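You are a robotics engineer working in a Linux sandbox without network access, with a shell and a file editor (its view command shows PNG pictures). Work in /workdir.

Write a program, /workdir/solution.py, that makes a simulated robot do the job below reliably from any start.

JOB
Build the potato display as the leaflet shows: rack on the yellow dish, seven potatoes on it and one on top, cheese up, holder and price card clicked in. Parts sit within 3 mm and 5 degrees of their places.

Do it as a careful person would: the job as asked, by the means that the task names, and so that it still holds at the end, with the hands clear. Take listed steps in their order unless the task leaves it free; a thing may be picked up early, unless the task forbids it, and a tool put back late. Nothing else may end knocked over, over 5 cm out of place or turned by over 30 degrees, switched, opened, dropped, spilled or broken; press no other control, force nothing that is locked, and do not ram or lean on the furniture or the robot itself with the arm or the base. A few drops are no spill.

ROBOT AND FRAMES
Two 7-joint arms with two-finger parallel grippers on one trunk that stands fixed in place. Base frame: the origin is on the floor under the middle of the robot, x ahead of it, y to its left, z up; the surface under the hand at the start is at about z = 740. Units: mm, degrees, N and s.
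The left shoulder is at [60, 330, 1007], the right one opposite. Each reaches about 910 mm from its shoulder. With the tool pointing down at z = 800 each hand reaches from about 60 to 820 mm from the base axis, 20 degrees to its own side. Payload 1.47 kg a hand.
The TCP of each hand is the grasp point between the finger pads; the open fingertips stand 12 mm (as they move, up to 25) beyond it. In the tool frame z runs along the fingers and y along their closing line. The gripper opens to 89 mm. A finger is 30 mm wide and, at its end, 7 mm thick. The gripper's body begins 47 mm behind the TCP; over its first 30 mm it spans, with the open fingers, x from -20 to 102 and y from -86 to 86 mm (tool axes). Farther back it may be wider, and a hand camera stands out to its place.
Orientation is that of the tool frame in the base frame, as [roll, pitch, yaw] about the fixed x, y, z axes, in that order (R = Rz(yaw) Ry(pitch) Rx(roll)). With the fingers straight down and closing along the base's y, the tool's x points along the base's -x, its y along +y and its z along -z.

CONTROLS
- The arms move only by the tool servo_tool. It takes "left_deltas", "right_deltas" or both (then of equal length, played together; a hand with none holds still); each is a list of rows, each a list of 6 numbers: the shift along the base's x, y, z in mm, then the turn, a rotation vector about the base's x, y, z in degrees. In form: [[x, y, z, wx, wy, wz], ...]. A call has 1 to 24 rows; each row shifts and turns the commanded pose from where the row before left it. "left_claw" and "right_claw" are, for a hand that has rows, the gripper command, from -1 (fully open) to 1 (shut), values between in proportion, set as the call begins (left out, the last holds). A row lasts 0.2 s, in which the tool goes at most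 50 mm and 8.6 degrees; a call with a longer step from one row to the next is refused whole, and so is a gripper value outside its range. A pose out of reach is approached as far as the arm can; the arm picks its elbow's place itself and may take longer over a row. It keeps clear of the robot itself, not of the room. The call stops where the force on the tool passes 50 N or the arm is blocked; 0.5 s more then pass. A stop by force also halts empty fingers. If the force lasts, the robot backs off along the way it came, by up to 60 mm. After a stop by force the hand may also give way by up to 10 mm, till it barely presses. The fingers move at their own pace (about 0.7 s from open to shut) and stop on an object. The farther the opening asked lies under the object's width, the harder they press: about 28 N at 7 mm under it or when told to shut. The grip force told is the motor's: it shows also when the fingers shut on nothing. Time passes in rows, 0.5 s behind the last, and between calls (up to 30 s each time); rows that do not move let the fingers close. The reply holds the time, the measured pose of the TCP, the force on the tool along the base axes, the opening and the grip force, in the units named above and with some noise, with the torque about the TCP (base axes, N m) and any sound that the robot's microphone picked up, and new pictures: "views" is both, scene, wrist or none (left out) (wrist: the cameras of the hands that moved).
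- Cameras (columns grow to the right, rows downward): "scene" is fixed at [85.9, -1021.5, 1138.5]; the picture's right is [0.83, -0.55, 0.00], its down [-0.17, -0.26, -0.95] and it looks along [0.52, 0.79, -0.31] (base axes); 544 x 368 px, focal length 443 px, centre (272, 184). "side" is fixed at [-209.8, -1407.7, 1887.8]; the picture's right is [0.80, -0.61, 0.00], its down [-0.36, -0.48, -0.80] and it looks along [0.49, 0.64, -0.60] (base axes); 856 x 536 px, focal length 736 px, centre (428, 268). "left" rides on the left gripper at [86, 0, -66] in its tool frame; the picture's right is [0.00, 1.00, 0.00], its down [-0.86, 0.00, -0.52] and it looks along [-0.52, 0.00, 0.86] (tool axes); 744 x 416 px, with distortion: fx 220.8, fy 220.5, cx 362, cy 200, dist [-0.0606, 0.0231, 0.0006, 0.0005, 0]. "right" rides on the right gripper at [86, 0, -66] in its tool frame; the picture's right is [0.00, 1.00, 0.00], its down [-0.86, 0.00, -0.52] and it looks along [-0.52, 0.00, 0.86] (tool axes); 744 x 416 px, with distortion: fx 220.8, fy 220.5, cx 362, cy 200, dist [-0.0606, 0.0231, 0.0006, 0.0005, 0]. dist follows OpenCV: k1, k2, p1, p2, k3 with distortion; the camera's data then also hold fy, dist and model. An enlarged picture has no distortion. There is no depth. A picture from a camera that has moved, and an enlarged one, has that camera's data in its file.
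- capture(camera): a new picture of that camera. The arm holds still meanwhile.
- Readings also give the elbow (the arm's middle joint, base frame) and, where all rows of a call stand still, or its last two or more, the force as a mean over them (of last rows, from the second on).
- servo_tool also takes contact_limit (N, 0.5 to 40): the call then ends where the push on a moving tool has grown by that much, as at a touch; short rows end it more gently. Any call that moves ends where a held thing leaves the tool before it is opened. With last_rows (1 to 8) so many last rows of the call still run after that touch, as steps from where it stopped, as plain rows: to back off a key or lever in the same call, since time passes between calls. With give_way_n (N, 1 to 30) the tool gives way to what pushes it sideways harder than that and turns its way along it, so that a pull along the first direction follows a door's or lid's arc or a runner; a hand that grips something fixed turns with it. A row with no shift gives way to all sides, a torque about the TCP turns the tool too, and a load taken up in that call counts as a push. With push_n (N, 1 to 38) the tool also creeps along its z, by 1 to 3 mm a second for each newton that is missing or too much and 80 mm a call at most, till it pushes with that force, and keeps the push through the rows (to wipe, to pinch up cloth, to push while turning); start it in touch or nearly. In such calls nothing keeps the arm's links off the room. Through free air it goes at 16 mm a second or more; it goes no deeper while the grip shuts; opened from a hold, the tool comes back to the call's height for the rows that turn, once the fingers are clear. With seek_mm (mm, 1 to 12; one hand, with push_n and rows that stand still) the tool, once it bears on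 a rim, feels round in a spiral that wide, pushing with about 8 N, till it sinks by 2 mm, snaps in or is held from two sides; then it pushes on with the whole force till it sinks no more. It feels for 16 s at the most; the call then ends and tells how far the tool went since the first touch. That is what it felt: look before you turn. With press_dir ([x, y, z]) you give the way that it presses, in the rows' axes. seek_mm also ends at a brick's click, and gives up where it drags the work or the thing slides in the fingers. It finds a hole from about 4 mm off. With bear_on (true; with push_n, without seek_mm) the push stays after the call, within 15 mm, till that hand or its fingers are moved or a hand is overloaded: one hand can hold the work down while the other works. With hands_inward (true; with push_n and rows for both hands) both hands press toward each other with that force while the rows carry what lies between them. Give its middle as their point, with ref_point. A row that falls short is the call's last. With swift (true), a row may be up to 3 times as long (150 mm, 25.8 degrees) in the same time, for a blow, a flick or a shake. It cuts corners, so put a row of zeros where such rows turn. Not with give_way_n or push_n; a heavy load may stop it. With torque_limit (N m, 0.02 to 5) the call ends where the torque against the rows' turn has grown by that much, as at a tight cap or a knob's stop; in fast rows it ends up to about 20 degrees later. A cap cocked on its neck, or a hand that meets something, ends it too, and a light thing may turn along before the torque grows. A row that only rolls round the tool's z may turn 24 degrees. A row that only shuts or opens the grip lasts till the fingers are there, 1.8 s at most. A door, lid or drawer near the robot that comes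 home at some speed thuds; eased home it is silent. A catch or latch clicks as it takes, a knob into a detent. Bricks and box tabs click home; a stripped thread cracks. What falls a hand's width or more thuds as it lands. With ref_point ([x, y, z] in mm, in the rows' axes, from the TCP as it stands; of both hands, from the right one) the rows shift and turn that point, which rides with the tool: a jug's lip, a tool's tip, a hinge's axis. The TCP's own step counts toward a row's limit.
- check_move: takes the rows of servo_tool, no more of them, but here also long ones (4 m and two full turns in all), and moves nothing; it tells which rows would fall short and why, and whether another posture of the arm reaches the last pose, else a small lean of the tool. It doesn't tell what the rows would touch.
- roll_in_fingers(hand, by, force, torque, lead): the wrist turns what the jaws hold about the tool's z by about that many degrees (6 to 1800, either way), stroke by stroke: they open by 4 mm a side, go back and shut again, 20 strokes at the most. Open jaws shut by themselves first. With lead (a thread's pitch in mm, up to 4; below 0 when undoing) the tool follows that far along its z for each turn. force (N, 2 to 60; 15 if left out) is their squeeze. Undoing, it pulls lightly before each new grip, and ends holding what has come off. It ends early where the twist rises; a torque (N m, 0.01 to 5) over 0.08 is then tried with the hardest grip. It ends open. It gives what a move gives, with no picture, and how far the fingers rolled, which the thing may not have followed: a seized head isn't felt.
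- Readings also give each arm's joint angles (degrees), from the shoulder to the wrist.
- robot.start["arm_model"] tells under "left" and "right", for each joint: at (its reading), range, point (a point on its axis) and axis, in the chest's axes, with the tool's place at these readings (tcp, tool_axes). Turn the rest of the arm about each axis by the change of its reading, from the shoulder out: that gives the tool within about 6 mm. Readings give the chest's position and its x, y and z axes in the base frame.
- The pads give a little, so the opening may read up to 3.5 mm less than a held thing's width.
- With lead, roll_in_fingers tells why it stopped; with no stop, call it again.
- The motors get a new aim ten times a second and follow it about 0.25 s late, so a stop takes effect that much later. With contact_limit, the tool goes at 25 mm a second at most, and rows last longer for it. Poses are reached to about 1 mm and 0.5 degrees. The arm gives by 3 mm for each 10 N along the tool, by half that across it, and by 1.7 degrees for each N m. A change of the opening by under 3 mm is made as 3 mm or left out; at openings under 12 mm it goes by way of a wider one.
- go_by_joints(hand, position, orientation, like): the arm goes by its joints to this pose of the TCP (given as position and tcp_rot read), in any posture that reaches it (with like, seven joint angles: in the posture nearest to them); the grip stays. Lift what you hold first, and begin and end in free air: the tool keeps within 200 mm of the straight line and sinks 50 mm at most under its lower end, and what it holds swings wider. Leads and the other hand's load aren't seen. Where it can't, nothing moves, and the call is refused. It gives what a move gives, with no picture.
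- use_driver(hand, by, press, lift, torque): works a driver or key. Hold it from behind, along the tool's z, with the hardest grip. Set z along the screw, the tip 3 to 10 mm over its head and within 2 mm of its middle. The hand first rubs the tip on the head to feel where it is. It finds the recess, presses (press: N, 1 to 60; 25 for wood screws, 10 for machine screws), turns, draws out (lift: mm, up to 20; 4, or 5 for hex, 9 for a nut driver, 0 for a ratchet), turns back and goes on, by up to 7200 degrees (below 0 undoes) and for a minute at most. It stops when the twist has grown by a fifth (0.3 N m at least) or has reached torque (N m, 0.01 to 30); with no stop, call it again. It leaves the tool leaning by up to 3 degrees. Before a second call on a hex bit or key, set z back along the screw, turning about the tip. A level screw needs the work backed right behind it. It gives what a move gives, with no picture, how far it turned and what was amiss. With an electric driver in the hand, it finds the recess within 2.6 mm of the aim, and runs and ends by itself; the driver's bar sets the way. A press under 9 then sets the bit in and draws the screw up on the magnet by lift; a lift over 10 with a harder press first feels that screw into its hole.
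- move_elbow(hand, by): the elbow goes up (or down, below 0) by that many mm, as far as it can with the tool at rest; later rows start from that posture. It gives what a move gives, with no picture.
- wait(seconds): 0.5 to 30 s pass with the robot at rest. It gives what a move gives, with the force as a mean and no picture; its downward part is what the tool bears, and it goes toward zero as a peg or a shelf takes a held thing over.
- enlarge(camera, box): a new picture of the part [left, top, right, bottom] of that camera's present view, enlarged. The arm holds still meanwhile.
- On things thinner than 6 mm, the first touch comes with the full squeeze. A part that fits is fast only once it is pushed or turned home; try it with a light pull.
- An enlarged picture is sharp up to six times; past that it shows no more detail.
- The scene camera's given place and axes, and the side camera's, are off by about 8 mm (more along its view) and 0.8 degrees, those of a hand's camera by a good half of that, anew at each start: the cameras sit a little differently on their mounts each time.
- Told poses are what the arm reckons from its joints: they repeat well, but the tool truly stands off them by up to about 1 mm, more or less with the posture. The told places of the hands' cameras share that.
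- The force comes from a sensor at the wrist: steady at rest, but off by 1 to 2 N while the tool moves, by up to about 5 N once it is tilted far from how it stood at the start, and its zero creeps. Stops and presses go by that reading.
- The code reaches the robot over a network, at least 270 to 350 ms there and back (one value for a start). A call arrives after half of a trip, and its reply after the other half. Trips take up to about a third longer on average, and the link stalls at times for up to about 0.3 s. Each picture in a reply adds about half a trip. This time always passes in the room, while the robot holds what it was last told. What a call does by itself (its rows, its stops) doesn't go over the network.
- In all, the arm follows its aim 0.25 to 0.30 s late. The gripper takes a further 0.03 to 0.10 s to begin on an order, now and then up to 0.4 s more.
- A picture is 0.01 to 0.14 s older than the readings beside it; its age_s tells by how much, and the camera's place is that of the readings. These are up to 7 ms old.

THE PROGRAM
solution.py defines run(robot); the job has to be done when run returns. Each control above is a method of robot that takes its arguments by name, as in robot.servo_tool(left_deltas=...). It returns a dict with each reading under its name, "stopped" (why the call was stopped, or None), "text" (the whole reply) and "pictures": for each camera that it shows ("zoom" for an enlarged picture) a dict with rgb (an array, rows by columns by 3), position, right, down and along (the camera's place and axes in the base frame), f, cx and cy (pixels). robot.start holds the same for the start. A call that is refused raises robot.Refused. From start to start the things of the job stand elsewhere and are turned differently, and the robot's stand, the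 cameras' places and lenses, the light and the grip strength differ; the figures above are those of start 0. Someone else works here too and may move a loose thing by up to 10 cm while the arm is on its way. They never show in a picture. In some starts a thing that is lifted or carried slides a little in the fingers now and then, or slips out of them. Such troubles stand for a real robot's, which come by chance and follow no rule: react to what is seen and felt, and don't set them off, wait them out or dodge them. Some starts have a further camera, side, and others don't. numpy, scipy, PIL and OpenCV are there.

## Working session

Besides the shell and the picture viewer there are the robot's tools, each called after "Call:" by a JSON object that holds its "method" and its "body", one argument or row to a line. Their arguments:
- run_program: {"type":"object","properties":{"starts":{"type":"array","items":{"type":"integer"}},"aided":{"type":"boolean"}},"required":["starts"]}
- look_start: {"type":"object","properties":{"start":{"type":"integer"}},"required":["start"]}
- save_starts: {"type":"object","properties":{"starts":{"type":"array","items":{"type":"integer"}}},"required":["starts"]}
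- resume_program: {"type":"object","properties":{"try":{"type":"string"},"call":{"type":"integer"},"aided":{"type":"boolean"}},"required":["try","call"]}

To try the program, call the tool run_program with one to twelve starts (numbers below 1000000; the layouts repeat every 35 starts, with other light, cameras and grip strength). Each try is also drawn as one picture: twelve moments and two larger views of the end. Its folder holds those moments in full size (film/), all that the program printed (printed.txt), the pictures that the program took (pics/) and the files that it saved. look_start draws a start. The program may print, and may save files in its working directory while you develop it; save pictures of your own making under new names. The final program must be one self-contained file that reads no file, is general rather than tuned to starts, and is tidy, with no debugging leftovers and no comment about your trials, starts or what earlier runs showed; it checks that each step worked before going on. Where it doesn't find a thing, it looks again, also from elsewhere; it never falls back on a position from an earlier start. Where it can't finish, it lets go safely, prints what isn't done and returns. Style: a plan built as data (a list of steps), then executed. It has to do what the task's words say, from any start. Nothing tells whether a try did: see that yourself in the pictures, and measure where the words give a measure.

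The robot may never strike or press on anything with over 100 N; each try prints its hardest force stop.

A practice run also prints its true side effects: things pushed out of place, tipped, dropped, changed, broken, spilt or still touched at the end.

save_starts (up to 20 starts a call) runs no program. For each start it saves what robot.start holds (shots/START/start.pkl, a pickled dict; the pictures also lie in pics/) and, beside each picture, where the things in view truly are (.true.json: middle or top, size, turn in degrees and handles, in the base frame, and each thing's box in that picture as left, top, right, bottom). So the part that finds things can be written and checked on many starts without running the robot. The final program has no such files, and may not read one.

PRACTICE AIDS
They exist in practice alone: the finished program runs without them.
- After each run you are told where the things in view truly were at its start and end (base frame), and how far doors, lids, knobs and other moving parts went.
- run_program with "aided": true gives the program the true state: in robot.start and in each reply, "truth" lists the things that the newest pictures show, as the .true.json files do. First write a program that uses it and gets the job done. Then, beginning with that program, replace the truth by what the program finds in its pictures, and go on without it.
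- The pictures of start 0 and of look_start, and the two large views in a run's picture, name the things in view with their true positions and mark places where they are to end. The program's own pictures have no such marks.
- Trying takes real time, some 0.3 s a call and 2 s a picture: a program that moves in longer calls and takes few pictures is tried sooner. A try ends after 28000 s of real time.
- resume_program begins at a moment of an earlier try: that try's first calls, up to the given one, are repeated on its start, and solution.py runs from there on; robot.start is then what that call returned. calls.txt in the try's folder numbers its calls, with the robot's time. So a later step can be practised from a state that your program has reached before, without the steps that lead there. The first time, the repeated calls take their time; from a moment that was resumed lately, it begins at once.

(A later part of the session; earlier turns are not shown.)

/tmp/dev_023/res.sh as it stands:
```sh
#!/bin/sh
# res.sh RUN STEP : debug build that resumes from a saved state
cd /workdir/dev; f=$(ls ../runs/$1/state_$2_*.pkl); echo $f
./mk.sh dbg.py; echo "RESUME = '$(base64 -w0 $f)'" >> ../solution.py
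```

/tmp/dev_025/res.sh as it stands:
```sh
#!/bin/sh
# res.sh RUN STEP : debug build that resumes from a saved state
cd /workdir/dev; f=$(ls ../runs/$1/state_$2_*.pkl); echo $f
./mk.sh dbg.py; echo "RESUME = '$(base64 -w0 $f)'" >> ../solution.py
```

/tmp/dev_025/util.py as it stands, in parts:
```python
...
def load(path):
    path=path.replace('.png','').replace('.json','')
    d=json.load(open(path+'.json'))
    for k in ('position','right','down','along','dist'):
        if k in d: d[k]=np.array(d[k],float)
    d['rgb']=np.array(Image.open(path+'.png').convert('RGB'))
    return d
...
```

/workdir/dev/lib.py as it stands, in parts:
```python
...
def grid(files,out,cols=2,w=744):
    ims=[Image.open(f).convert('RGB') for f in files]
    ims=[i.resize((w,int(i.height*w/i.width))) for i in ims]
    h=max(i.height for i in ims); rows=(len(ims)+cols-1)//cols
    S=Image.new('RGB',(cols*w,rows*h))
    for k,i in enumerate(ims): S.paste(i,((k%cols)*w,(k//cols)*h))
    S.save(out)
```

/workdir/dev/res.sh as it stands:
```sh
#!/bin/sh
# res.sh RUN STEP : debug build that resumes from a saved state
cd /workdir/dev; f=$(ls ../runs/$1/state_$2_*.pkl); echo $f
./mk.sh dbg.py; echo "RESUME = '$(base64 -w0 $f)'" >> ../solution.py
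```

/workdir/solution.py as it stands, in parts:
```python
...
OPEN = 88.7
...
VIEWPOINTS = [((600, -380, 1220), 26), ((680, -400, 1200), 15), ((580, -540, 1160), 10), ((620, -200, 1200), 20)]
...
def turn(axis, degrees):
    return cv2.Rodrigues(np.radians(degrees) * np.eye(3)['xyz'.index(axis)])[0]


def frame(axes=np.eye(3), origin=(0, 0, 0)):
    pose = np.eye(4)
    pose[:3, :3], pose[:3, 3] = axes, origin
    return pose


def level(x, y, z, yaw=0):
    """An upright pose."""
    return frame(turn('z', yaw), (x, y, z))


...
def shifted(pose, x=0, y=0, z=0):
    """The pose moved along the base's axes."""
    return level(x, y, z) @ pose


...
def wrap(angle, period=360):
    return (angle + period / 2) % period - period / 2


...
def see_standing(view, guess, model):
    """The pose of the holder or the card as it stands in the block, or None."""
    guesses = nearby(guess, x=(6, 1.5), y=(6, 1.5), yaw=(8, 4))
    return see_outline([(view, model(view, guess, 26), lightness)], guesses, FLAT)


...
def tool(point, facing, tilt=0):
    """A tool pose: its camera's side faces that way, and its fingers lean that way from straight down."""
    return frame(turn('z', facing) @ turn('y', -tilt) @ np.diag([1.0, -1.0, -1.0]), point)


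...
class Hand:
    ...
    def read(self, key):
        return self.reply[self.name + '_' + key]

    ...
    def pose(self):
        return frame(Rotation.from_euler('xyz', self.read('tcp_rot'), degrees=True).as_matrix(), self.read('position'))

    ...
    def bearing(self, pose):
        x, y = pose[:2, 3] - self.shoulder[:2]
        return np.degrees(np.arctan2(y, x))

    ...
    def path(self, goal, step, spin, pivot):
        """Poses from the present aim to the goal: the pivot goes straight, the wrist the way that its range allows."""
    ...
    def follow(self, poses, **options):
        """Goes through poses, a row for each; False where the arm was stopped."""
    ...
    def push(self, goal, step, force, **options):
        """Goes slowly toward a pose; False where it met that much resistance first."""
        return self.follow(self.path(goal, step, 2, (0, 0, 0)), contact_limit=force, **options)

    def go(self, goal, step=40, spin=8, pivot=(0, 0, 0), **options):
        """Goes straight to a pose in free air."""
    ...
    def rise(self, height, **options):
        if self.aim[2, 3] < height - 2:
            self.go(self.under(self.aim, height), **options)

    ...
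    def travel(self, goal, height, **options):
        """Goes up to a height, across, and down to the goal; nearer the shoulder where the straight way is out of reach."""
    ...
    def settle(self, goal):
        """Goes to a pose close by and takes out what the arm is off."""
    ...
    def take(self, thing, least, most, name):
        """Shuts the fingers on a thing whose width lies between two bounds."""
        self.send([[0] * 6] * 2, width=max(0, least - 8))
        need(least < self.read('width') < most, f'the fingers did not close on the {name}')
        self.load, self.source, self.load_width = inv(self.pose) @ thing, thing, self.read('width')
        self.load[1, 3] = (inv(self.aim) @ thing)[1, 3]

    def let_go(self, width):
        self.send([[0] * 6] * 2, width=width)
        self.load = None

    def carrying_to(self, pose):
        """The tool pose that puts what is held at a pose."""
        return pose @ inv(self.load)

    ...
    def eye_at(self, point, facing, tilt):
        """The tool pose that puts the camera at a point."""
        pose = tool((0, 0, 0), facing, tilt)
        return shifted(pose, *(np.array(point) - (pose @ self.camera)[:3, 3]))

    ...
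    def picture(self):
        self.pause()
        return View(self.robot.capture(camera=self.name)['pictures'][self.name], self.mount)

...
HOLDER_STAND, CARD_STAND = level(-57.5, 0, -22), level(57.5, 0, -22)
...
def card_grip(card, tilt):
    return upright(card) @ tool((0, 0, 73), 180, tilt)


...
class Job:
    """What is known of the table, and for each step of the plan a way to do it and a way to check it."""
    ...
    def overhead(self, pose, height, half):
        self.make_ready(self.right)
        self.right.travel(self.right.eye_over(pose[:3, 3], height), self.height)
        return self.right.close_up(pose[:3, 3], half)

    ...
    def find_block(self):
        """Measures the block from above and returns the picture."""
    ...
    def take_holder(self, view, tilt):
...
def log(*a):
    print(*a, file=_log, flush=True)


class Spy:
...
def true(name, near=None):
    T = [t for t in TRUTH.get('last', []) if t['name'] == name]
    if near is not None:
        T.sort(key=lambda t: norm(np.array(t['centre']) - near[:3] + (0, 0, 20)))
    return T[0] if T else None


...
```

Call:
{"method": "resume_program", "body": {
  "try": "018_start53",
  "call": 558,
  "aided": true
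}}

```text
start 53: the program ran to its end; ended at 885 s after 46 calls; force stops 0; side effects: none; picture: runs/027_start53/film.png
truly, at the start (base frame, mm): square yellow dish middle [597.0, -293.0, 776.0], turned 177.0 degrees; potato rack middle [592.0, -632.0, 765.0], turned 46.0 degrees; cheese potato middle [452.0, -73.0, 764.0], turned -178.0 degrees; cheese potato middle [453.0, 13.0, 764.0], turned 175.0 degrees; cheese potato middle [452.0, 96.0, 764.0], turned 0.0 degrees; cheese potato middle [550.0, -74.0, 764.0], turned 179.0 degrees; cheese potato middle [549.0, 8.0, 764.0], turned -5.0 degrees; cheese potato middle [552.0, 98.0, 764.0], turned -176.0 degrees; cheese potato middle [646.0, -79.0, 764.0], turned 3.0 degrees; cheese potato middle [649.0, 10.0, 764.0], turned 177.0 degrees; card holder middle [839.0, -455.0, 811.0], turned -104.0 degrees; cheese potato price card middle [813.0, -567.0, 781.0], turned -104.0 degrees; dark baking tray middle [550.0, 10.0, 746.0], turned -91.0 degrees; uncapped kale pouch middle [557.0, 300.0, 806.0], turned -87.0 degrees; uncapped kale pouch middle [627.0, 300.0, 806.0], turned -92.0 degrees; uncapped kale pouch middle [697.0, 300.0, 806.0], turned -89.0 degrees
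truly, at the end (base frame, mm): square yellow dish middle [597.0, -293.0, 776.0], turned 177.0 degrees; potato rack middle [597.0, -292.0, 820.0], turned -94.0 degrees; cheese potato middle [662.0, -343.0, 835.0], turned -93.0 degrees; cheese potato middle [595.0, -291.0, 874.0], turned -94.0 degrees; cheese potato middle [595.0, -291.0, 835.0], turned -93.0 degrees; cheese potato middle [668.0, -248.0, 835.0], turned -94.0 degrees; cheese potato middle [591.0, -368.0, 835.0], turned -94.0 degrees; cheese potato middle [522.0, -335.0, 835.0], turned -93.0 degrees; cheese potato middle [601.0, -214.0, 835.0], turned -94.0 degrees; cheese potato middle [528.0, -240.0, 835.0], turned -93.0 degrees; card holder middle [704.0, -298.0, 881.0], turned -93.0 degrees; cheese potato price card middle [753.0, -521.0, 795.0], turned -121.0 degrees; uncapped carrot pouch middle [557.0, 420.0, 806.0], turned -93.0 degrees; uncapped kale pouch middle [557.0, 300.0, 806.0], turned -87.0 degrees; uncapped carrot pouch middle [627.0, 420.0, 806.0], turned -88.0 degrees; uncapped kale pouch middle [627.0, 300.0, 806.0], turned -92.0 degrees
truly, parts that move: pizza box inner wall turns from 90 (shut) to 0 (open) degrees: 0 at the start, 0 to 0 on the way, 0 at the end; pizza box wall top turns from 90 (shut) to 0 (open) degrees: -0 at the start, -0 to -0 on the way, -0 at the end
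```

```bash
cd /workdir/dev; cut -c1-200 ../runs/027_start53/log.txt; ls ../runs/027_start53/*.png; cat > /tmp/s.py <<'EOF'
from lib import *
F=sorted(glob.glob('../runs/027_start53/0*.png'))
grid(F[-6:-4]+F[-3:],'/tmp/a.png',2,640)
EOF
./py /tmp/s.py
```

```text
    001_findblock_rz see_block (774.7 -487.9 768.0 yaw -121.5 tilt 0.0) 0.91 T(774 -489 754 yaw -121 tilt 0)
    001_findblock_rz see_outline (744.8 -537.0 746.0 yaw -121.4 tilt 0.0) 1.00 
    002_x_rw see_outline (776.7 -486.9 768.0 yaw -120.4 tilt 0.0) 0.51 
  DROP card (744.7 -537.0 857.3 yaw -121.0 tilt 0.3)
    ! #18 x 843s r [744.6, -536.4, 930.5] [2.8, -4.1, 2.8] 26.8 [-37, 55, 9, 56, 50, 76, -105] heard: thud
  TROUBLE #20 ['x'] the right hand was stopped
the right hand was stopped
    003_findblock_rz see_block (774.6 -487.7 768.0 yaw -121.6 tilt 0.0) 0.84 T(774 -489 754 yaw -122 tilt 0)
../runs/027_start53/001_findblock_rz.png
../runs/027_start53/002_x_rw.png
../runs/027_start53/003_findblock_rz.png
../runs/027_start53/004_x_rw.png
../runs/027_start53/005_x_sw.png
../runs/027_start53/006_x_sz.png
../runs/027_start53/007_x_sz.png
../runs/027_start53/008_x_rw.png
../runs/027_start53/film.png
```

View /tmp/a.png

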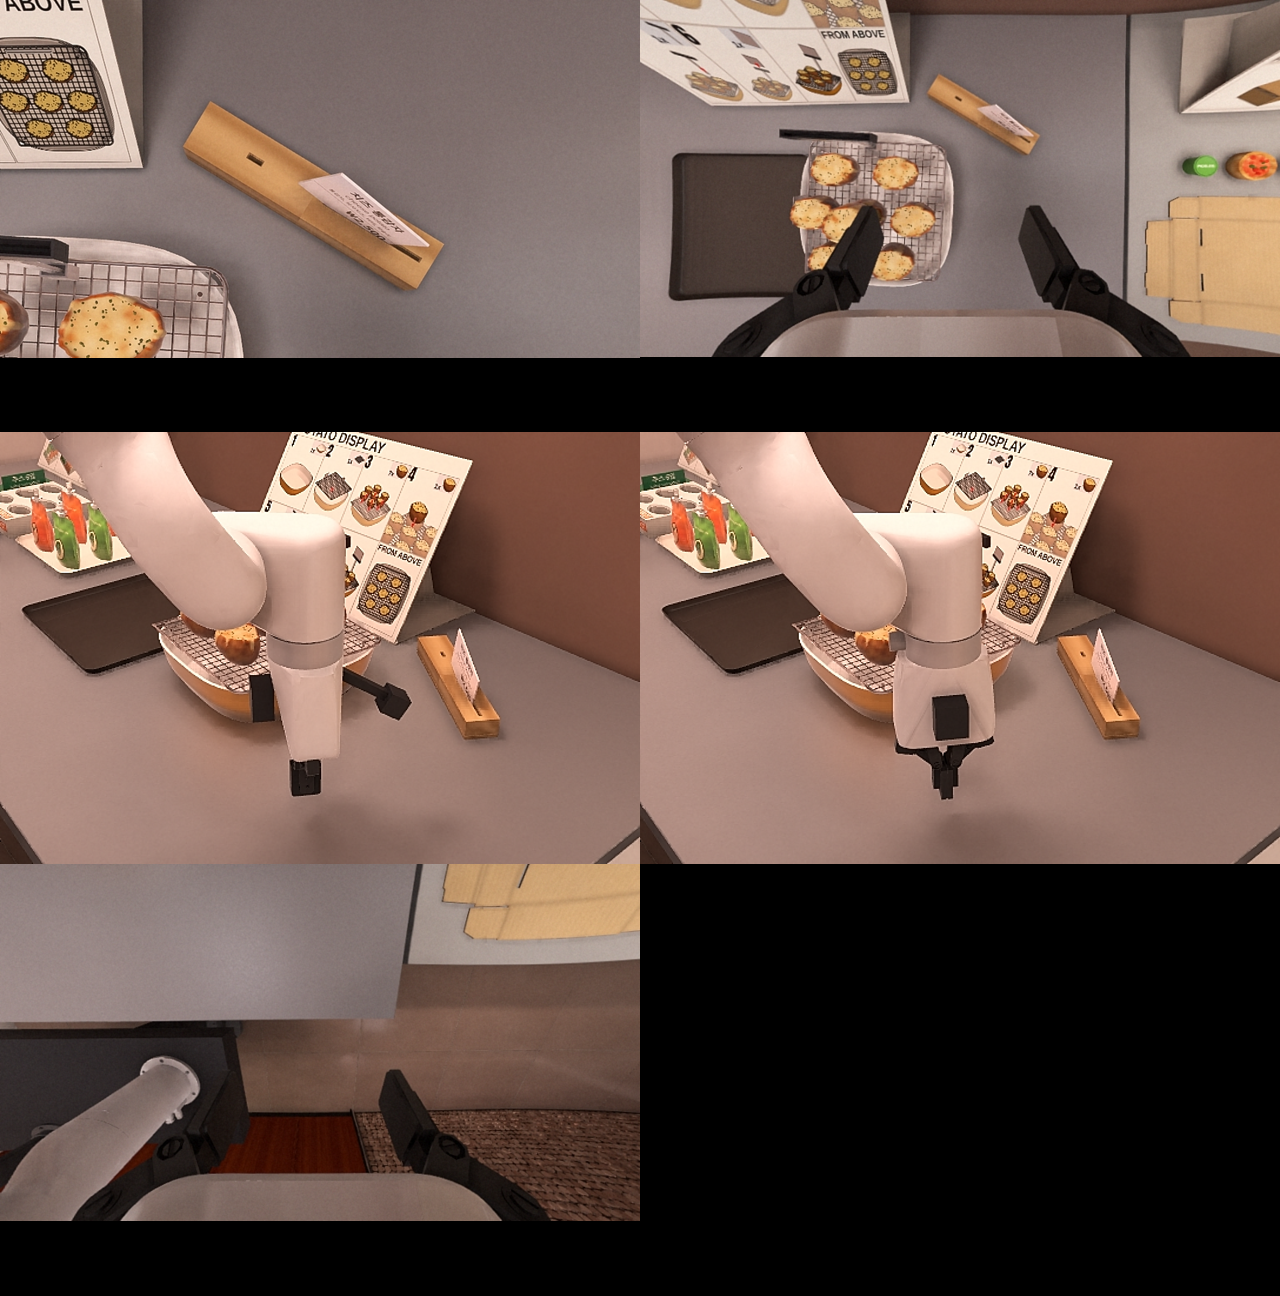

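```bash
cd /workdir/dev; grep -h -A1 "findblock_rz see_block" ../runs/0{17,18,23}_*/log.txt | grep see_outline | awk '{print $NF}' | sort | uniq -c | tr '\n' ';'; ./res.sh 018_start53 20; cat >> ../solution.py <<'EOF'
EXTRA = dict(clutter=[], missed=[], rack_trim=np.zeros(2)); SHIFT = 1
def tp(name):
    t = true(name); log('   TRUE', name, t and (t['centre'], t['yaw'], t['tilt'])); return t
def dragtest(job, name, point, move, spin, width, tilt):
    h = job.right
    f = h.bearing(level(*point))
    start = tool(point, f, tilt) @ level(15 if tilt else 0, 0, -25)
    h.travel(shifted(start, z=30), job.height, width=width)
    h.push(shifted(start, z=-15), 3, 3); log('touch', h.pose[:3, 3], (h.pose @ level(-15 if tilt else 0, 0, 25))[:3, 3], h.read('contact_force'))
    goal = level(*(np.array(point) + move), spin) @ level(*-np.array(point)) @ h.aim
    h.follow(h.path(goal, 10, 5, (0, 0, 0)), push_n=5, press_dir=[0, 0, -1]); log(h.reply['text'][-900:] if 0 else '', h.pose[:3, 3], h.read('contact_force'))
    h.aim = h.pose; h.rise(job.height, width=OPEN)
    job.overhead(level(*(np.array(point) + move)), 330, 110); return tp(name)
def run(robot):
    Job.__init__ = _restored
    job = Job(Spy(robot)); h = job.right
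    try:
        view = job.find_block(); job.take_holder(view, 30); h.go(shifted(h.aim, z=45), step=8)
        h.go(shifted(h.aim, -130, -60, 30)); h.let_go(50); h.rise(job.height, width=OPEN)
        view = job.find_block(); h.picture(); t = tp('card holder')
        job.overhead(level(*t['centre']), 330, 110)
        card = see_standing(view, job.block @ CARD_STAND, card_model)
        grip = card_grip(card, 25)
        h.travel(shifted(grip, z=35), job.height, width=24); h.settle(shifted(grip, z=25)); h.push(grip, 5, 4); h.take(card, .8, 3.5, 'card')
        h.go(shifted(h.aim, z=45), step=8)
        h.go(h.carrying_to(level(480, -560, 790, -100) @ frame(turn('x', 25)))); h.let_go(40); h.rise(job.height, width=OPEN)
        h.travel(h.eye_at(VIEWPOINTS[0][0], 0, 26), job.height); h.picture(); t = tp('cheese potato price card')
        job.overhead(level(*t['centre']), 330, 110)
        t = dragtest(job, 'cheese potato price card', (*t['centre'][:2], 742), (-80, -80, 0), 60, 30, 0)
        t = dragtest(job, 'cheese potato price card', (*t['centre'][:2], 742), (60, 0, 0), 0, 30, 45)
    except Exception: log(_tb.format_exc())
EOF
```

```text
      1 0.42;      1 0.47;      1 0.49;      1 0.51;      1 0.53;      1 0.54;      1 0.58;      1 0.61;      1 0.63;      1 0.75;      1 0.78;      1 0.86;      1 0.90;      2 0.91;      2 0.92;      2 0.93;      3 0.94;      1 0.95;      1 0.96;      1 0.97;      5 0.98;     27 1.00;../runs/018_start53/state_20_call519.pkl
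1903 ../solution.py
```

Call:
{"method": "resume_program", "body": {
  "try": "018_start53",
  "call": 519,
  "aided": true
}}

```text
start 53: the program ran to its end; ended at 855 s after 57 calls; force stops 0; side effects: none; picture: runs/028_start53/film.png
truly, at the start (base frame, mm): square yellow dish middle [597.0, -293.0, 776.0], turned 177.0 degrees; potato rack middle [592.0, -632.0, 765.0], turned 46.0 degrees; cheese potato middle [452.0, -73.0, 764.0], turned -178.0 degrees; cheese potato middle [453.0, 13.0, 764.0], turned 175.0 degrees; cheese potato middle [452.0, 96.0, 764.0], turned 0.0 degrees; cheese potato middle [550.0, -74.0, 764.0], turned 179.0 degrees; cheese potato middle [549.0, 8.0, 764.0], turned -5.0 degrees; cheese potato middle [552.0, 98.0, 764.0], turned -176.0 degrees; cheese potato middle [646.0, -79.0, 764.0], turned 3.0 degrees; cheese potato middle [649.0, 10.0, 764.0], turned 177.0 degrees; card holder middle [839.0, -455.0, 811.0], turned -104.0 degrees; cheese potato price card middle [813.0, -567.0, 781.0], turned -104.0 degrees; dark baking tray middle [550.0, 10.0, 746.0], turned -91.0 degrees; uncapped kale pouch middle [557.0, 300.0, 806.0], turned -87.0 degrees; uncapped kale pouch middle [627.0, 300.0, 806.0], turned -92.0 degrees; uncapped kale pouch middle [697.0, 300.0, 806.0], turned -89.0 degrees
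truly, at the end (base frame, mm): square yellow dish middle [597.0, -293.0, 776.0], turned 177.0 degrees; potato rack middle [597.0, -292.0, 820.0], turned -94.0 degrees; cheese potato middle [662.0, -344.0, 835.0], turned -93.0 degrees; cheese potato middle [595.0, -291.0, 874.0], turned -94.0 degrees; cheese potato middle [595.0, -291.0, 835.0], turned -93.0 degrees; cheese potato middle [668.0, -248.0, 835.0], turned -94.0 degrees; cheese potato middle [591.0, -368.0, 835.0], turned -94.0 degrees; cheese potato middle [522.0, -335.0, 835.0], turned -93.0 degrees; cheese potato middle [601.0, -214.0, 835.0], turned -94.0 degrees; cheese potato middle [528.0, -240.0, 835.0], turned -93.0 degrees; card holder middle [587.0, -542.0, 743.0], turned -142.0 degrees; cheese potato price card middle [488.0, -674.0, 741.0], turned -52.0 degrees; pizza box inner wall middle [472.0, -871.0, 741.0], turned to 0.0 degrees (shut 90.0, open 0.0); uncapped carrot pouch middle [557.0, 420.0, 806.0], turned -93.0 degrees; uncapped kale pouch middle [557.0, 300.0, 806.0], turned -87.0 degrees; pizza box wall top middle [472.0, -898.0, 741.0], turned to -0.0 degrees (shut 90.0, open 0.0)
truly, parts that move: pizza box inner wall turns from 90 (shut) to 0 (open) degrees: 0 at the start, 0 to 0 on the way, 0 at the end; pizza box wall top turns from 90 (shut) to 0 (open) degrees: -0 at the start, -0 to -0 on the way, -0 at the end; pizza box front wall turns from 90 (shut) to 0 (open) degrees: -0 at the start, -0 to -0 on the way, -0 at the end; pizza box right front ear turns from 90 (shut) to 0 (open) degrees: -0 at the start, -0 to -0 on the way, -0 at the end; pizza box left front ear turns from 90 (shut) to 0 (open) degrees: -0 at the start, -0 to -0 on the way, -0 at the end
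```

```bash
cd /workdir/dev; cut -c1-220 ../runs/028_start53/log.txt; ls ../runs/028_start53/*.png; cat > /tmp/s.py <<'EOF'
from lib import *
F=sorted(glob.glob('../runs/028_start53/0*.png'))
grid(F[-6:],'/tmp/a.png',2,640)
EOF
./py /tmp/s.py
```

```text
    001_findblock_rz see_block (774.5 -488.0 768.0 yaw -121.5 tilt 0.0) 0.85 T(774 -489 754 yaw -121 tilt 0)
    001_findblock_rz see_outline (802.8 -437.6 746.0 yaw -120.8 tilt 0.0) 0.94 
    002_takeholder_rw see_outline (802.7 -437.8 746.0 yaw -120.9 tilt 0.0) 0.58 
    003_findblock_rz see_block (774.7 -487.6 768.0 yaw -121.5 tilt 0.0) 0.93 T(774 -489 754 yaw -121 tilt 0)
   TRUE card holder ([587.0, -542.0, 743.0], -142.0, 89)
    005_x_rz see_outline (744.6 -537.0 746.0 yaw -121.4 tilt 0.0) 1.00 
   TRUE cheese potato price card ([516.0, -626.0, 741.0], -89.0, 90)
    ! #44 x 828s r [515.1, -625.3, 767.1] [0.7, 0.0, 1.5] 29.6 [-68, 37, 38, 110, -32, 44, 22] stopped in row 12 (right hand): the force on the tool changed by as much as was asked; the commanded pose now lies on the row
touch [ 515.1 -625.3  767.1] [ 515.2 -625.3  742.1] [0.7, 0.0, 1.5]
 [ 434.5 -707.1  766.7] [0.5, 0.4, 4.7]
   TRUE cheese potato price card ([443.0, -670.0, 741.0], -52.0, 90)
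    ! #52 x 846s r [438.2, -665.0, 770.0] [0.1, -2.2, 1.3] 30.4 [-9, 37, -38, 147, -20, -47, 30] stopped in row 12 (right hand): the force on the tool changed by as much as was asked; the commanded pose now lies on the r
touch [ 438.2 -665.   770. ] [ 443.5 -669.7  741.7] [0.1, -2.2, 1.3]
 [ 498.1 -664.6  770. ] [-1.2, -2.0, 4.6]
   TRUE cheese potato price card ([488.0, -674.0, 741.0], -52.0, 90)
../runs/028_start53/001_findblock_rz.png
../runs/028_start53/002_takeholder_rw.png
../runs/028_start53/003_findblock_rz.png
../runs/028_start53/004_x_rw.png
../runs/028_start53/005_x_rz.png
../runs/028_start53/006_x_rw.png
../runs/028_start53/007_x_rz.png
../runs/028_start53/008_x_rz.png
../runs/028_start53/009_x_rz.png
../runs/028_start53/film.png
```

View /tmp/a.png

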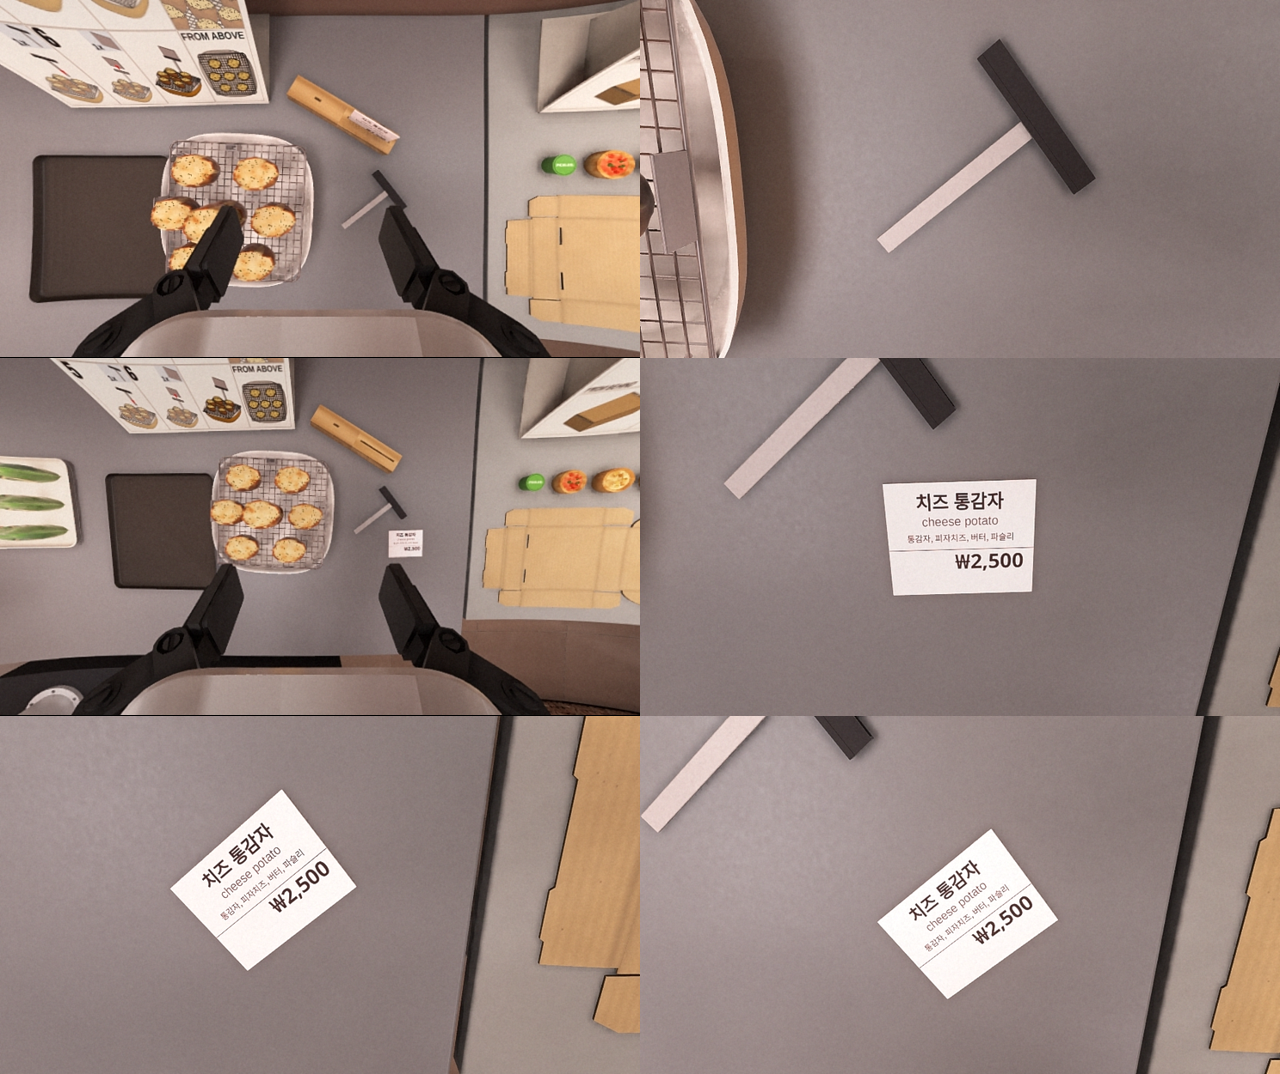

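```bash
cd /workdir/dev; ./res.sh 018_start53 20; cat >> ../solution.py <<'EOF'
EXTRA = dict(clutter=[], missed=[], rack_trim=np.zeros(2)); SHIFT = 1
def tp(name):
    t = true(name); log('   TRUE', name, t and (t['centre'], t['yaw'], t['tilt'])); return t
def dragtest(job, name, t, move, spin, width, tilt, force, step, deeper=0):
    h = job.right; point = (*t['centre'][:2], 742)
    f = h.bearing(level(*point))
    start = tool(point, f, tilt) @ level(15 if tilt else 0, 0, -25)
    h.travel(shifted(start, z=20), 935, width=width)
    h.push(shifted(start, z=-15), 3, 3)
    if deeper: h.follow([shifted(h.aim, z=-deeper)] * 2)
    F = h.read('contact_force')
    goal = level(*(np.array(point) + move), spin) @ level(*-np.array(point)) @ h.aim
    h.follow(h.path(goal, step, 4, (0, 0, 0)), **(dict(push_n=force, press_dir=[0, 0, -1]) if force else {})); F2 = h.read('contact_force')
    h.aim = h.pose; h.rise(job.height, width=OPEN)
    job.overhead(level(*(np.array(point) + move)), 330, 110); u = true(name)
    log('DRAG', move, spin, 'w', width, 'tilt', tilt, 'force', force, 'step', step, 'deeper', deeper, F, F2, '->', np.array(u['centre']) - t['centre'], wrap(u['yaw'] - t['yaw'])); return u
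def run(robot):
    Job.__init__ = _restored
    job = Job(Spy(robot)); h = job.right
    try:
        view = job.find_block()
        card = see_standing(view, job.block @ CARD_STAND, card_model)
        grip = card_grip(card, 25)
        h.travel(shifted(grip, z=35), job.height, width=24); h.settle(shifted(grip, z=25)); h.push(grip, 5, 4); h.take(card, .8, 3.5, 'card')
        h.go(shifted(h.aim, z=45), step=8)
        h.go(h.carrying_to(level(600, -560, 790, -100) @ frame(turn('x', -25)))); h.let_go(40); h.rise(job.height, width=OPEN)
        h.travel(h.eye_at(VIEWPOINTS[0][0], 0, 26), job.height); h.picture(); n = 'cheese potato price card'; t = tp(n)
        job.overhead(level(*t['centre']), 330, 110)
        t = dragtest(job, n, t, (-100, 0, 0), 0, 30, 0, 5, 10)
        t = dragtest(job, n, t, (0, -80, 0), 0, 30, 0, 12, 10)
        t = dragtest(job, n, t, (100, 0, 0), 0, 30, 0, 0, 10, 2.5)
        t = dragtest(job, n, t, (0, 60, 0), 0, 0, 0, 8, 4)
        t = dragtest(job, n, t, (0, 0, 0), 80, 30, 0, 8, 10)
        t = dragtest(job, n, t, (100, -30, 0), 0, 30, 30, 10, 10)
        t = dragtest(job, n, t, (-100, -30, 0), 0, 30, 45, 10, 10)
    except Exception: log(_tb.format_exc())
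EOF
```

```text
../runs/018_start53/state_20_call519.pkl
1903 ../solution.py
```

Call:
{"method": "resume_program", "body": {
  "try": "018_start53",
  "call": 519,
  "aided": true
}}

```text
start 53: the program ran to its end; ended at 790 s after 23 calls; force stops 0; side effects: pd card is still touched; picture: runs/029_start53/film.png
truly, at the start (base frame, mm): square yellow dish middle [597.0, -293.0, 776.0], turned 177.0 degrees; potato rack middle [592.0, -632.0, 765.0], turned 46.0 degrees; cheese potato middle [452.0, -73.0, 764.0], turned -178.0 degrees; cheese potato middle [453.0, 13.0, 764.0], turned 175.0 degrees; cheese potato middle [452.0, 96.0, 764.0], turned 0.0 degrees; cheese potato middle [550.0, -74.0, 764.0], turned 179.0 degrees; cheese potato middle [549.0, 8.0, 764.0], turned -5.0 degrees; cheese potato middle [552.0, 98.0, 764.0], turned -176.0 degrees; cheese potato middle [646.0, -79.0, 764.0], turned 3.0 degrees; cheese potato middle [649.0, 10.0, 764.0], turned 177.0 degrees; card holder middle [839.0, -455.0, 811.0], turned -104.0 degrees; cheese potato price card middle [813.0, -567.0, 781.0], turned -104.0 degrees; dark baking tray middle [550.0, 10.0, 746.0], turned -91.0 degrees; uncapped kale pouch middle [557.0, 300.0, 806.0], turned -87.0 degrees; uncapped kale pouch middle [627.0, 300.0, 806.0], turned -92.0 degrees; uncapped kale pouch middle [697.0, 300.0, 806.0], turned -89.0 degrees
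truly, at the end (base frame, mm): square yellow dish middle [597.0, -293.0, 776.0], turned 177.0 degrees; potato rack middle [597.0, -292.0, 820.0], turned -94.0 degrees; cheese potato middle [662.0, -344.0, 835.0], turned -93.0 degrees; cheese potato middle [595.0, -291.0, 874.0], turned -94.0 degrees; cheese potato middle [595.0, -291.0, 835.0], turned -93.0 degrees; cheese potato middle [668.0, -248.0, 835.0], turned -94.0 degrees; cheese potato middle [591.0, -368.0, 835.0], turned -94.0 degrees; cheese potato middle [522.0, -335.0, 835.0], turned -93.0 degrees; cheese potato middle [601.0, -214.0, 835.0], turned -94.0 degrees; cheese potato middle [528.0, -240.0, 835.0], turned -93.0 degrees; card holder middle [803.0, -439.0, 811.0], turned -121.0 degrees; cheese potato price card middle [670.0, -548.0, 822.0], turned -110.0 degrees; slotted block middle [774.0, -489.0, 754.0], turned -122.0 degrees; uncapped carrot pouch middle [557.0, 420.0, 806.0], turned -93.0 degrees; uncapped kale pouch middle [557.0, 300.0, 806.0], turned -87.0 degrees; uncapped carrot pouch middle [627.0, 420.0, 806.0], turned -88.0 degrees
```

```bash
cd /workdir/dev; grep -v '!' ../runs/029_start53/log.txt | cut -c1-220 ; cat > /tmp/s.py <<'EOF'
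from lib import *
F=sorted(glob.glob('../runs/029_start53/0*.png'))
grid(F[1:3],'/tmp/a.png',2,640)
EOF
./py /tmp/s.py
```

```text
    001_findblock_rz see_block (774.6 -487.8 768.0 yaw -121.5 tilt 0.0) 0.92 T(774 -489 754 yaw -121 tilt 0)
    001_findblock_rz see_outline (744.6 -537.0 746.0 yaw -121.4 tilt 0.0) 1.00 
Traceback (most recent call last):
  File "solution.py", line 1930, in run
    h.go(h.carrying_to(level(600, -560, 790, -100) @ frame(turn('x', -25)))); h.let_go(40); h.rise(job.height, width=OPEN)
    ~~~~^^^^^^^^^^^^^^^^^^^^^^^^^^^^^^^^^^^^^^^^^^^^^^^^^^^^^^^^^^^^^^^^^^^^
  File "solution.py", line 767, in go
    raise Trouble(f'the {self.name} hand cannot get to where it should')
<run_path>.Trouble: the right hand cannot get to where it should
Traceback (most recent call last):
  File "/tmp/s.py", line 3, in <module>
    grid(F[1:3],'/tmp/a.png',2,640)
    ~~~~^^^^^^^^^^^^^^^^^^^^^^^^^^^
  File "/workdir/dev/lib.py", line 40, in grid
    h=max(i.height for i in ims); rows=(len(ims)+cols-1)//cols
ValueError: max() iterable argument is empty
```

View /tmp/a.png

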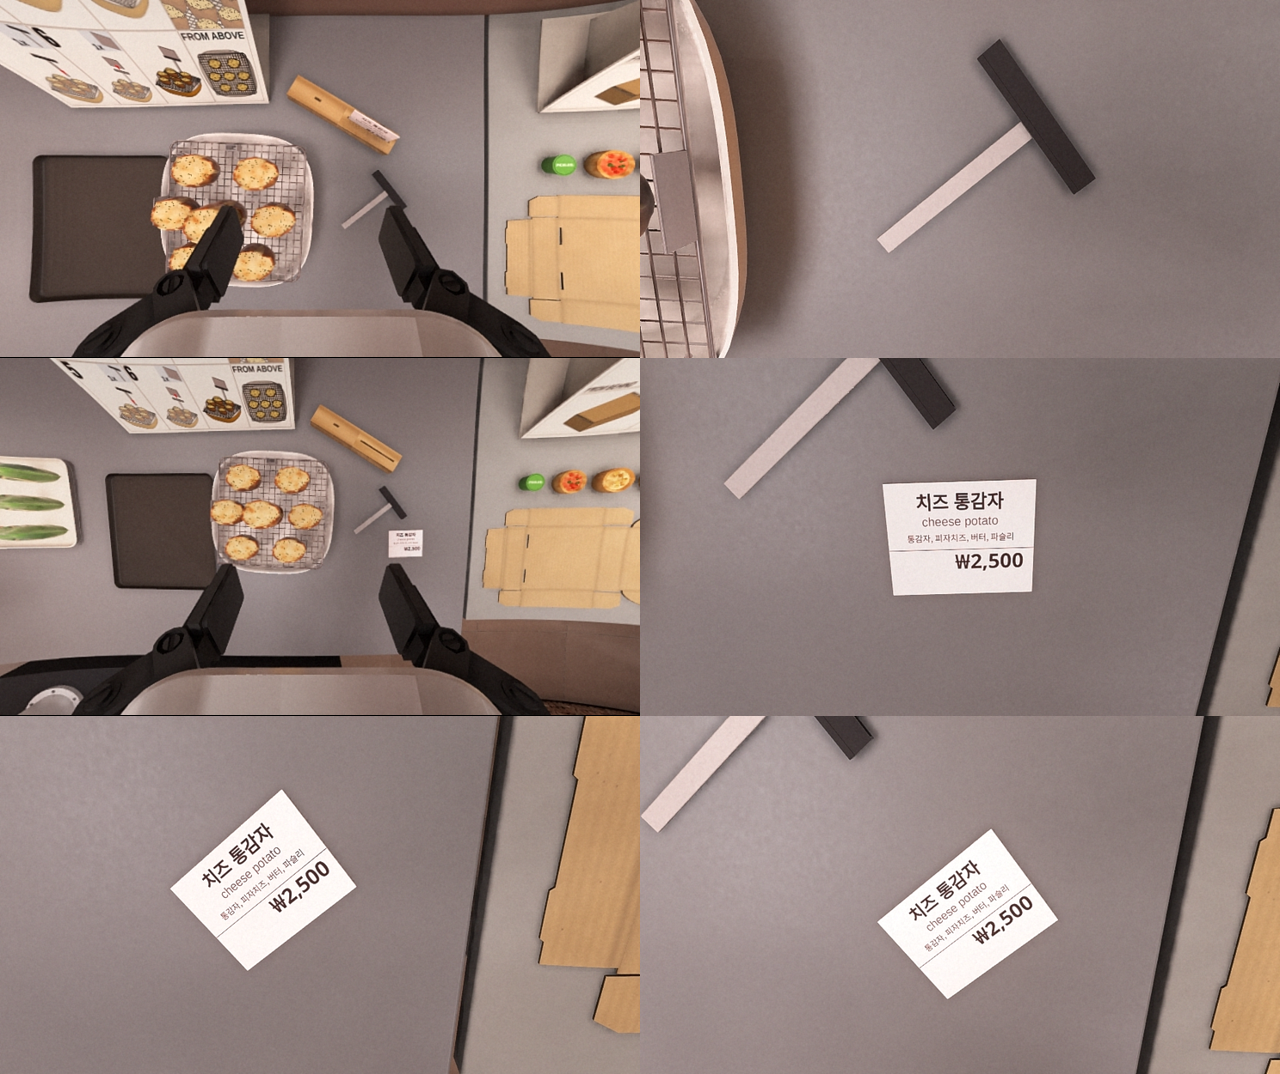

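```bash
cd /workdir/dev; sed -i "s/level(600, -560, 790, -100) @ frame(turn('x', -25))/level(640, -600, 775, -100) @ frame(turn('x', 50))/; s/h.go(h.carrying_to(level(640/h.go(shifted(h.aim, -90, -60, 10)); h.go(h.carrying_to(level(640/" ../solution.py
```

```text
(no output)
```

Call:
{"method": "resume_program", "body": {
  "try": "018_start53",
  "call": 519,
  "aided": true
}}

```text
start 53: the program ran to its end; ended at 934 s after 98 calls; force stops 0; side effects: none; picture: runs/030_start53/film.png
truly, at the start (base frame, mm): square yellow dish middle [597.0, -293.0, 776.0], turned 177.0 degrees; potato rack middle [592.0, -632.0, 765.0], turned 46.0 degrees; cheese potato middle [452.0, -73.0, 764.0], turned -178.0 degrees; cheese potato middle [453.0, 13.0, 764.0], turned 175.0 degrees; cheese potato middle [452.0, 96.0, 764.0], turned 0.0 degrees; cheese potato middle [550.0, -74.0, 764.0], turned 179.0 degrees; cheese potato middle [549.0, 8.0, 764.0], turned -5.0 degrees; cheese potato middle [552.0, 98.0, 764.0], turned -176.0 degrees; cheese potato middle [646.0, -79.0, 764.0], turned 3.0 degrees; cheese potato middle [649.0, 10.0, 764.0], turned 177.0 degrees; card holder middle [839.0, -455.0, 811.0], turned -104.0 degrees; cheese potato price card middle [813.0, -567.0, 781.0], turned -104.0 degrees; dark baking tray middle [550.0, 10.0, 746.0], turned -91.0 degrees; uncapped kale pouch middle [557.0, 300.0, 806.0], turned -87.0 degrees; uncapped kale pouch middle [627.0, 300.0, 806.0], turned -92.0 degrees; uncapped kale pouch middle [697.0, 300.0, 806.0], turned -89.0 degrees
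truly, at the end (base frame, mm): square yellow dish middle [597.0, -293.0, 776.0], turned 177.0 degrees; potato rack middle [597.0, -292.0, 820.0], turned -94.0 degrees; cheese potato middle [662.0, -344.0, 835.0], turned -93.0 degrees; cheese potato middle [595.0, -291.0, 874.0], turned -94.0 degrees; cheese potato middle [595.0, -291.0, 835.0], turned -93.0 degrees; cheese potato middle [668.0, -248.0, 835.0], turned -94.0 degrees; cheese potato middle [591.0, -368.0, 835.0], turned -94.0 degrees; cheese potato middle [522.0, -335.0, 835.0], turned -93.0 degrees; cheese potato middle [601.0, -214.0, 835.0], turned -94.0 degrees; cheese potato middle [528.0, -240.0, 835.0], turned -93.0 degrees; card holder middle [804.0, -437.0, 811.0], turned -120.0 degrees; cheese potato price card middle [620.0, -667.0, 741.0], turned -92.0 degrees; pizza box inner wall middle [472.0, -871.0, 741.0], turned to 0.0 degrees (shut 90.0, open 0.0); uncapped carrot pouch middle [557.0, 420.0, 806.0], turned -93.0 degrees; pizza box wall top middle [472.0, -898.0, 741.0], turned to -0.0 degrees (shut 90.0, open 0.0); uncapped kale pouch middle [557.0, 300.0, 806.0], turned -87.0 degrees
truly, parts that move: pizza box inner wall turns from 90 (shut) to 0 (open) degrees: 0 at the start, 0 to 0 on the way, 0 at the end; pizza box wall top turns from 90 (shut) to 0 (open) degrees: -0 at the start, -0 to -0 on the way, -0 at the end; pizza box left front ear turns from 90 (shut) to 0 (open) degrees: -0 at the start, -0 to -0 on the way, -0 at the end; pizza box front wall turns from 90 (shut) to 0 (open) degrees: -0 at the start, -0 to -0 on the way, -0 at the end
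```

```bash
cd /workdir/dev; grep -v '!' ../runs/030_start53/log.txt | cut -c1-220 ; rm /tmp/a.png; sed -i 's/029/030/' /tmp/s.py; ./py /tmp/s.py
```

```text
    001_findblock_rz see_block (774.6 -487.8 768.0 yaw -121.5 tilt 0.0) 0.92 T(774 -489 754 yaw -121 tilt 0)
    001_findblock_rz see_outline (744.6 -537.0 746.0 yaw -121.4 tilt 0.0) 1.00 
   TRUE cheese potato price card ([604.0, -597.0, 741.0], -101.0, 90)
    joints #23 798s right [-14, -25, 0, 126, 3, 70, -16] [440.8, -418.4, 1079.4] None
DRAG (-100, 0, 0) 0 w 30 tilt 0 force 5 step 10 deeper 0 [0.6, 0.0, 1.0] [2.8, 0.6, 5.6] -> [-74.   4.   0.] 0.0
DRAG (0, -80, 0) 0 w 30 tilt 0 force 12 step 10 deeper 0 [0.6, 0.0, 1.2] [-0.2, 2.4, 12.1] -> [  8. -57.   0.] 1.0
DRAG (100, 0, 0) 0 w 30 tilt 0 force 0 step 10 deeper 2.5 [-1.0, 0.8, 5.5] [-2.3, 0.3, 7.3] -> [72. -7.  0.] -1.0
DRAG (0, 60, 0) 0 w 0 tilt 0 force 8 step 4 deeper 0 [0.4, -0.1, 1.0] [0.8, -3.0, 7.6] -> [ 2. 52.  0.] 1.0
DRAG (0, 0, 0) 80 w 30 tilt 0 force 8 step 10 deeper 0 [0.7, -0.1, 0.8] [1.6, 1.2, 7.9] -> [-3. -5.  0.] 7.0
DRAG (100, -30, 0) 0 w 30 tilt 30 force 10 step 10 deeper 0 [0.3, -1.3, 0.9] [-2.7, -0.5, 7.9] -> [ 93. -32.   0.] 0.0
DRAG (-100, -30, 0) 0 w 30 tilt 45 force 10 step 10 deeper 0 [0.5, -2.6, 1.3] [3.7, -2.9, 10.9] -> [-82. -25.   0.] 1.0
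```

View /tmp/a.png

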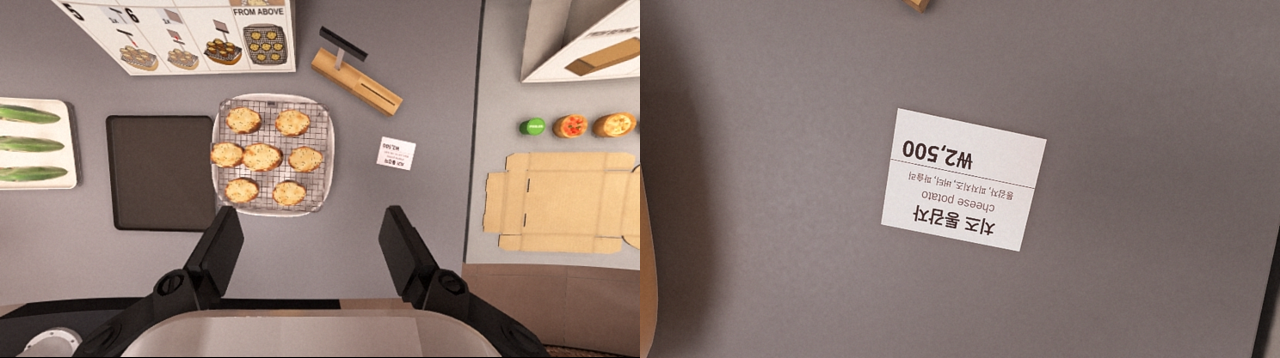

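```bash
cd /workdir/dev; cat > /tmp/s.py <<'EOF'
from lib import *
import pickle, kin
A=kin.Arm(pickle.load(open('/workdir/shots/0/start.pkl','rb')),'right')
def ik(P,q0,w=0.02):
    def r(q):
        p,R,_,_=A.fk(q); return np.r_[p-P[:3,3],Rotation.from_matrix(R@P[:3,:3].T).as_rotvec(degrees=True)*3,(q-q0)*w]
    s=least_squares(r,np.clip(q0,A.rng[:,0]+1,A.rng[:,1]-1),bounds=A.rng.T); return s.x,norm(s.fun[:6])
g=np.random.default_rng(0)
for d in (30,):
  for z in (742,950):
    P=frame(np.array([[-np.sin(np.radians(d)),np.cos(np.radians(d)),0],[0,0,1],[np.cos(np.radians(d)),np.sin(np.radians(d)),0]]).T,(170,-620,z))
    print(np.linalg.det(P[:3,:3]))
    for q5 in (-90,90):
      for q6 in (-60,90):
        for q7 in (-90,90):
            q,e=ik(P,np.array([-105,10,0,70,q5,q6,q7.__float__()]))
            if e<1: print(d,z,np.round(q).astype(int),np.round(A.fk(q)[2][[3,5]]).astype(int).tolist())
for f in (60,90):
  P=tool((420,-560,1000),f,25); print(np.round(ik(P,np.array([-40,-10,0,125,0,70,-110.]))[0]))
EOF
./py /tmp/s.py
```

```text
1.0
30 742 [-106   83    3   86 -135  -95  -80] [[-19, -616, 989], [-37, -755, 667]]
30 742 [-125   89   28   83 -157  -85  -61] [[-86, -586, 965], [-25, -775, 676]]
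30 742 [-102   55   -3  113   47  101   97] [[2, -593, 1134], [-49, -735, 817]]
30 742 [-131   59   24  115   30   86  112] [[-102, -553, 1119], [-58, -719, 813]]
30 742 [-140  103   55   82  175  -82  -36] [[-126, -541, 910], [-13, -796, 697]]
30 742 [-98  55  -7 113  49 103  96] [[15, -596, 1133], [-48, -737, 818]]
1.0
30 950 [-120   49   21  111 -137  -95  -64] [[-49, -560, 1161], [-27, -772, 882]]
30 950 [-135   58   42  109 -148  -87  -50] [[-106, -544, 1131], [-20, -785, 891]]
30 950 [-41  89 -89 111  42 178  42] [[248, -561, 1009], [-16, -792, 1001]]
30 950 [-114   21    7  126   47  112  115] [[4, -471, 1263], [-60, -715, 1019]]
30 950 [-154   95   84  106  175  -78   -5] [[-179, -505, 979], [-6, -809, 944]]
30 950 [-103   21   -4  126   48  115  113] [[21, -477, 1263], [-59, -717, 1020]]
[ -41.   -5.   -4.  119.   25.   74. -113.]
[ -43.    4.   -0.  107.   18.   87. -137.]
```

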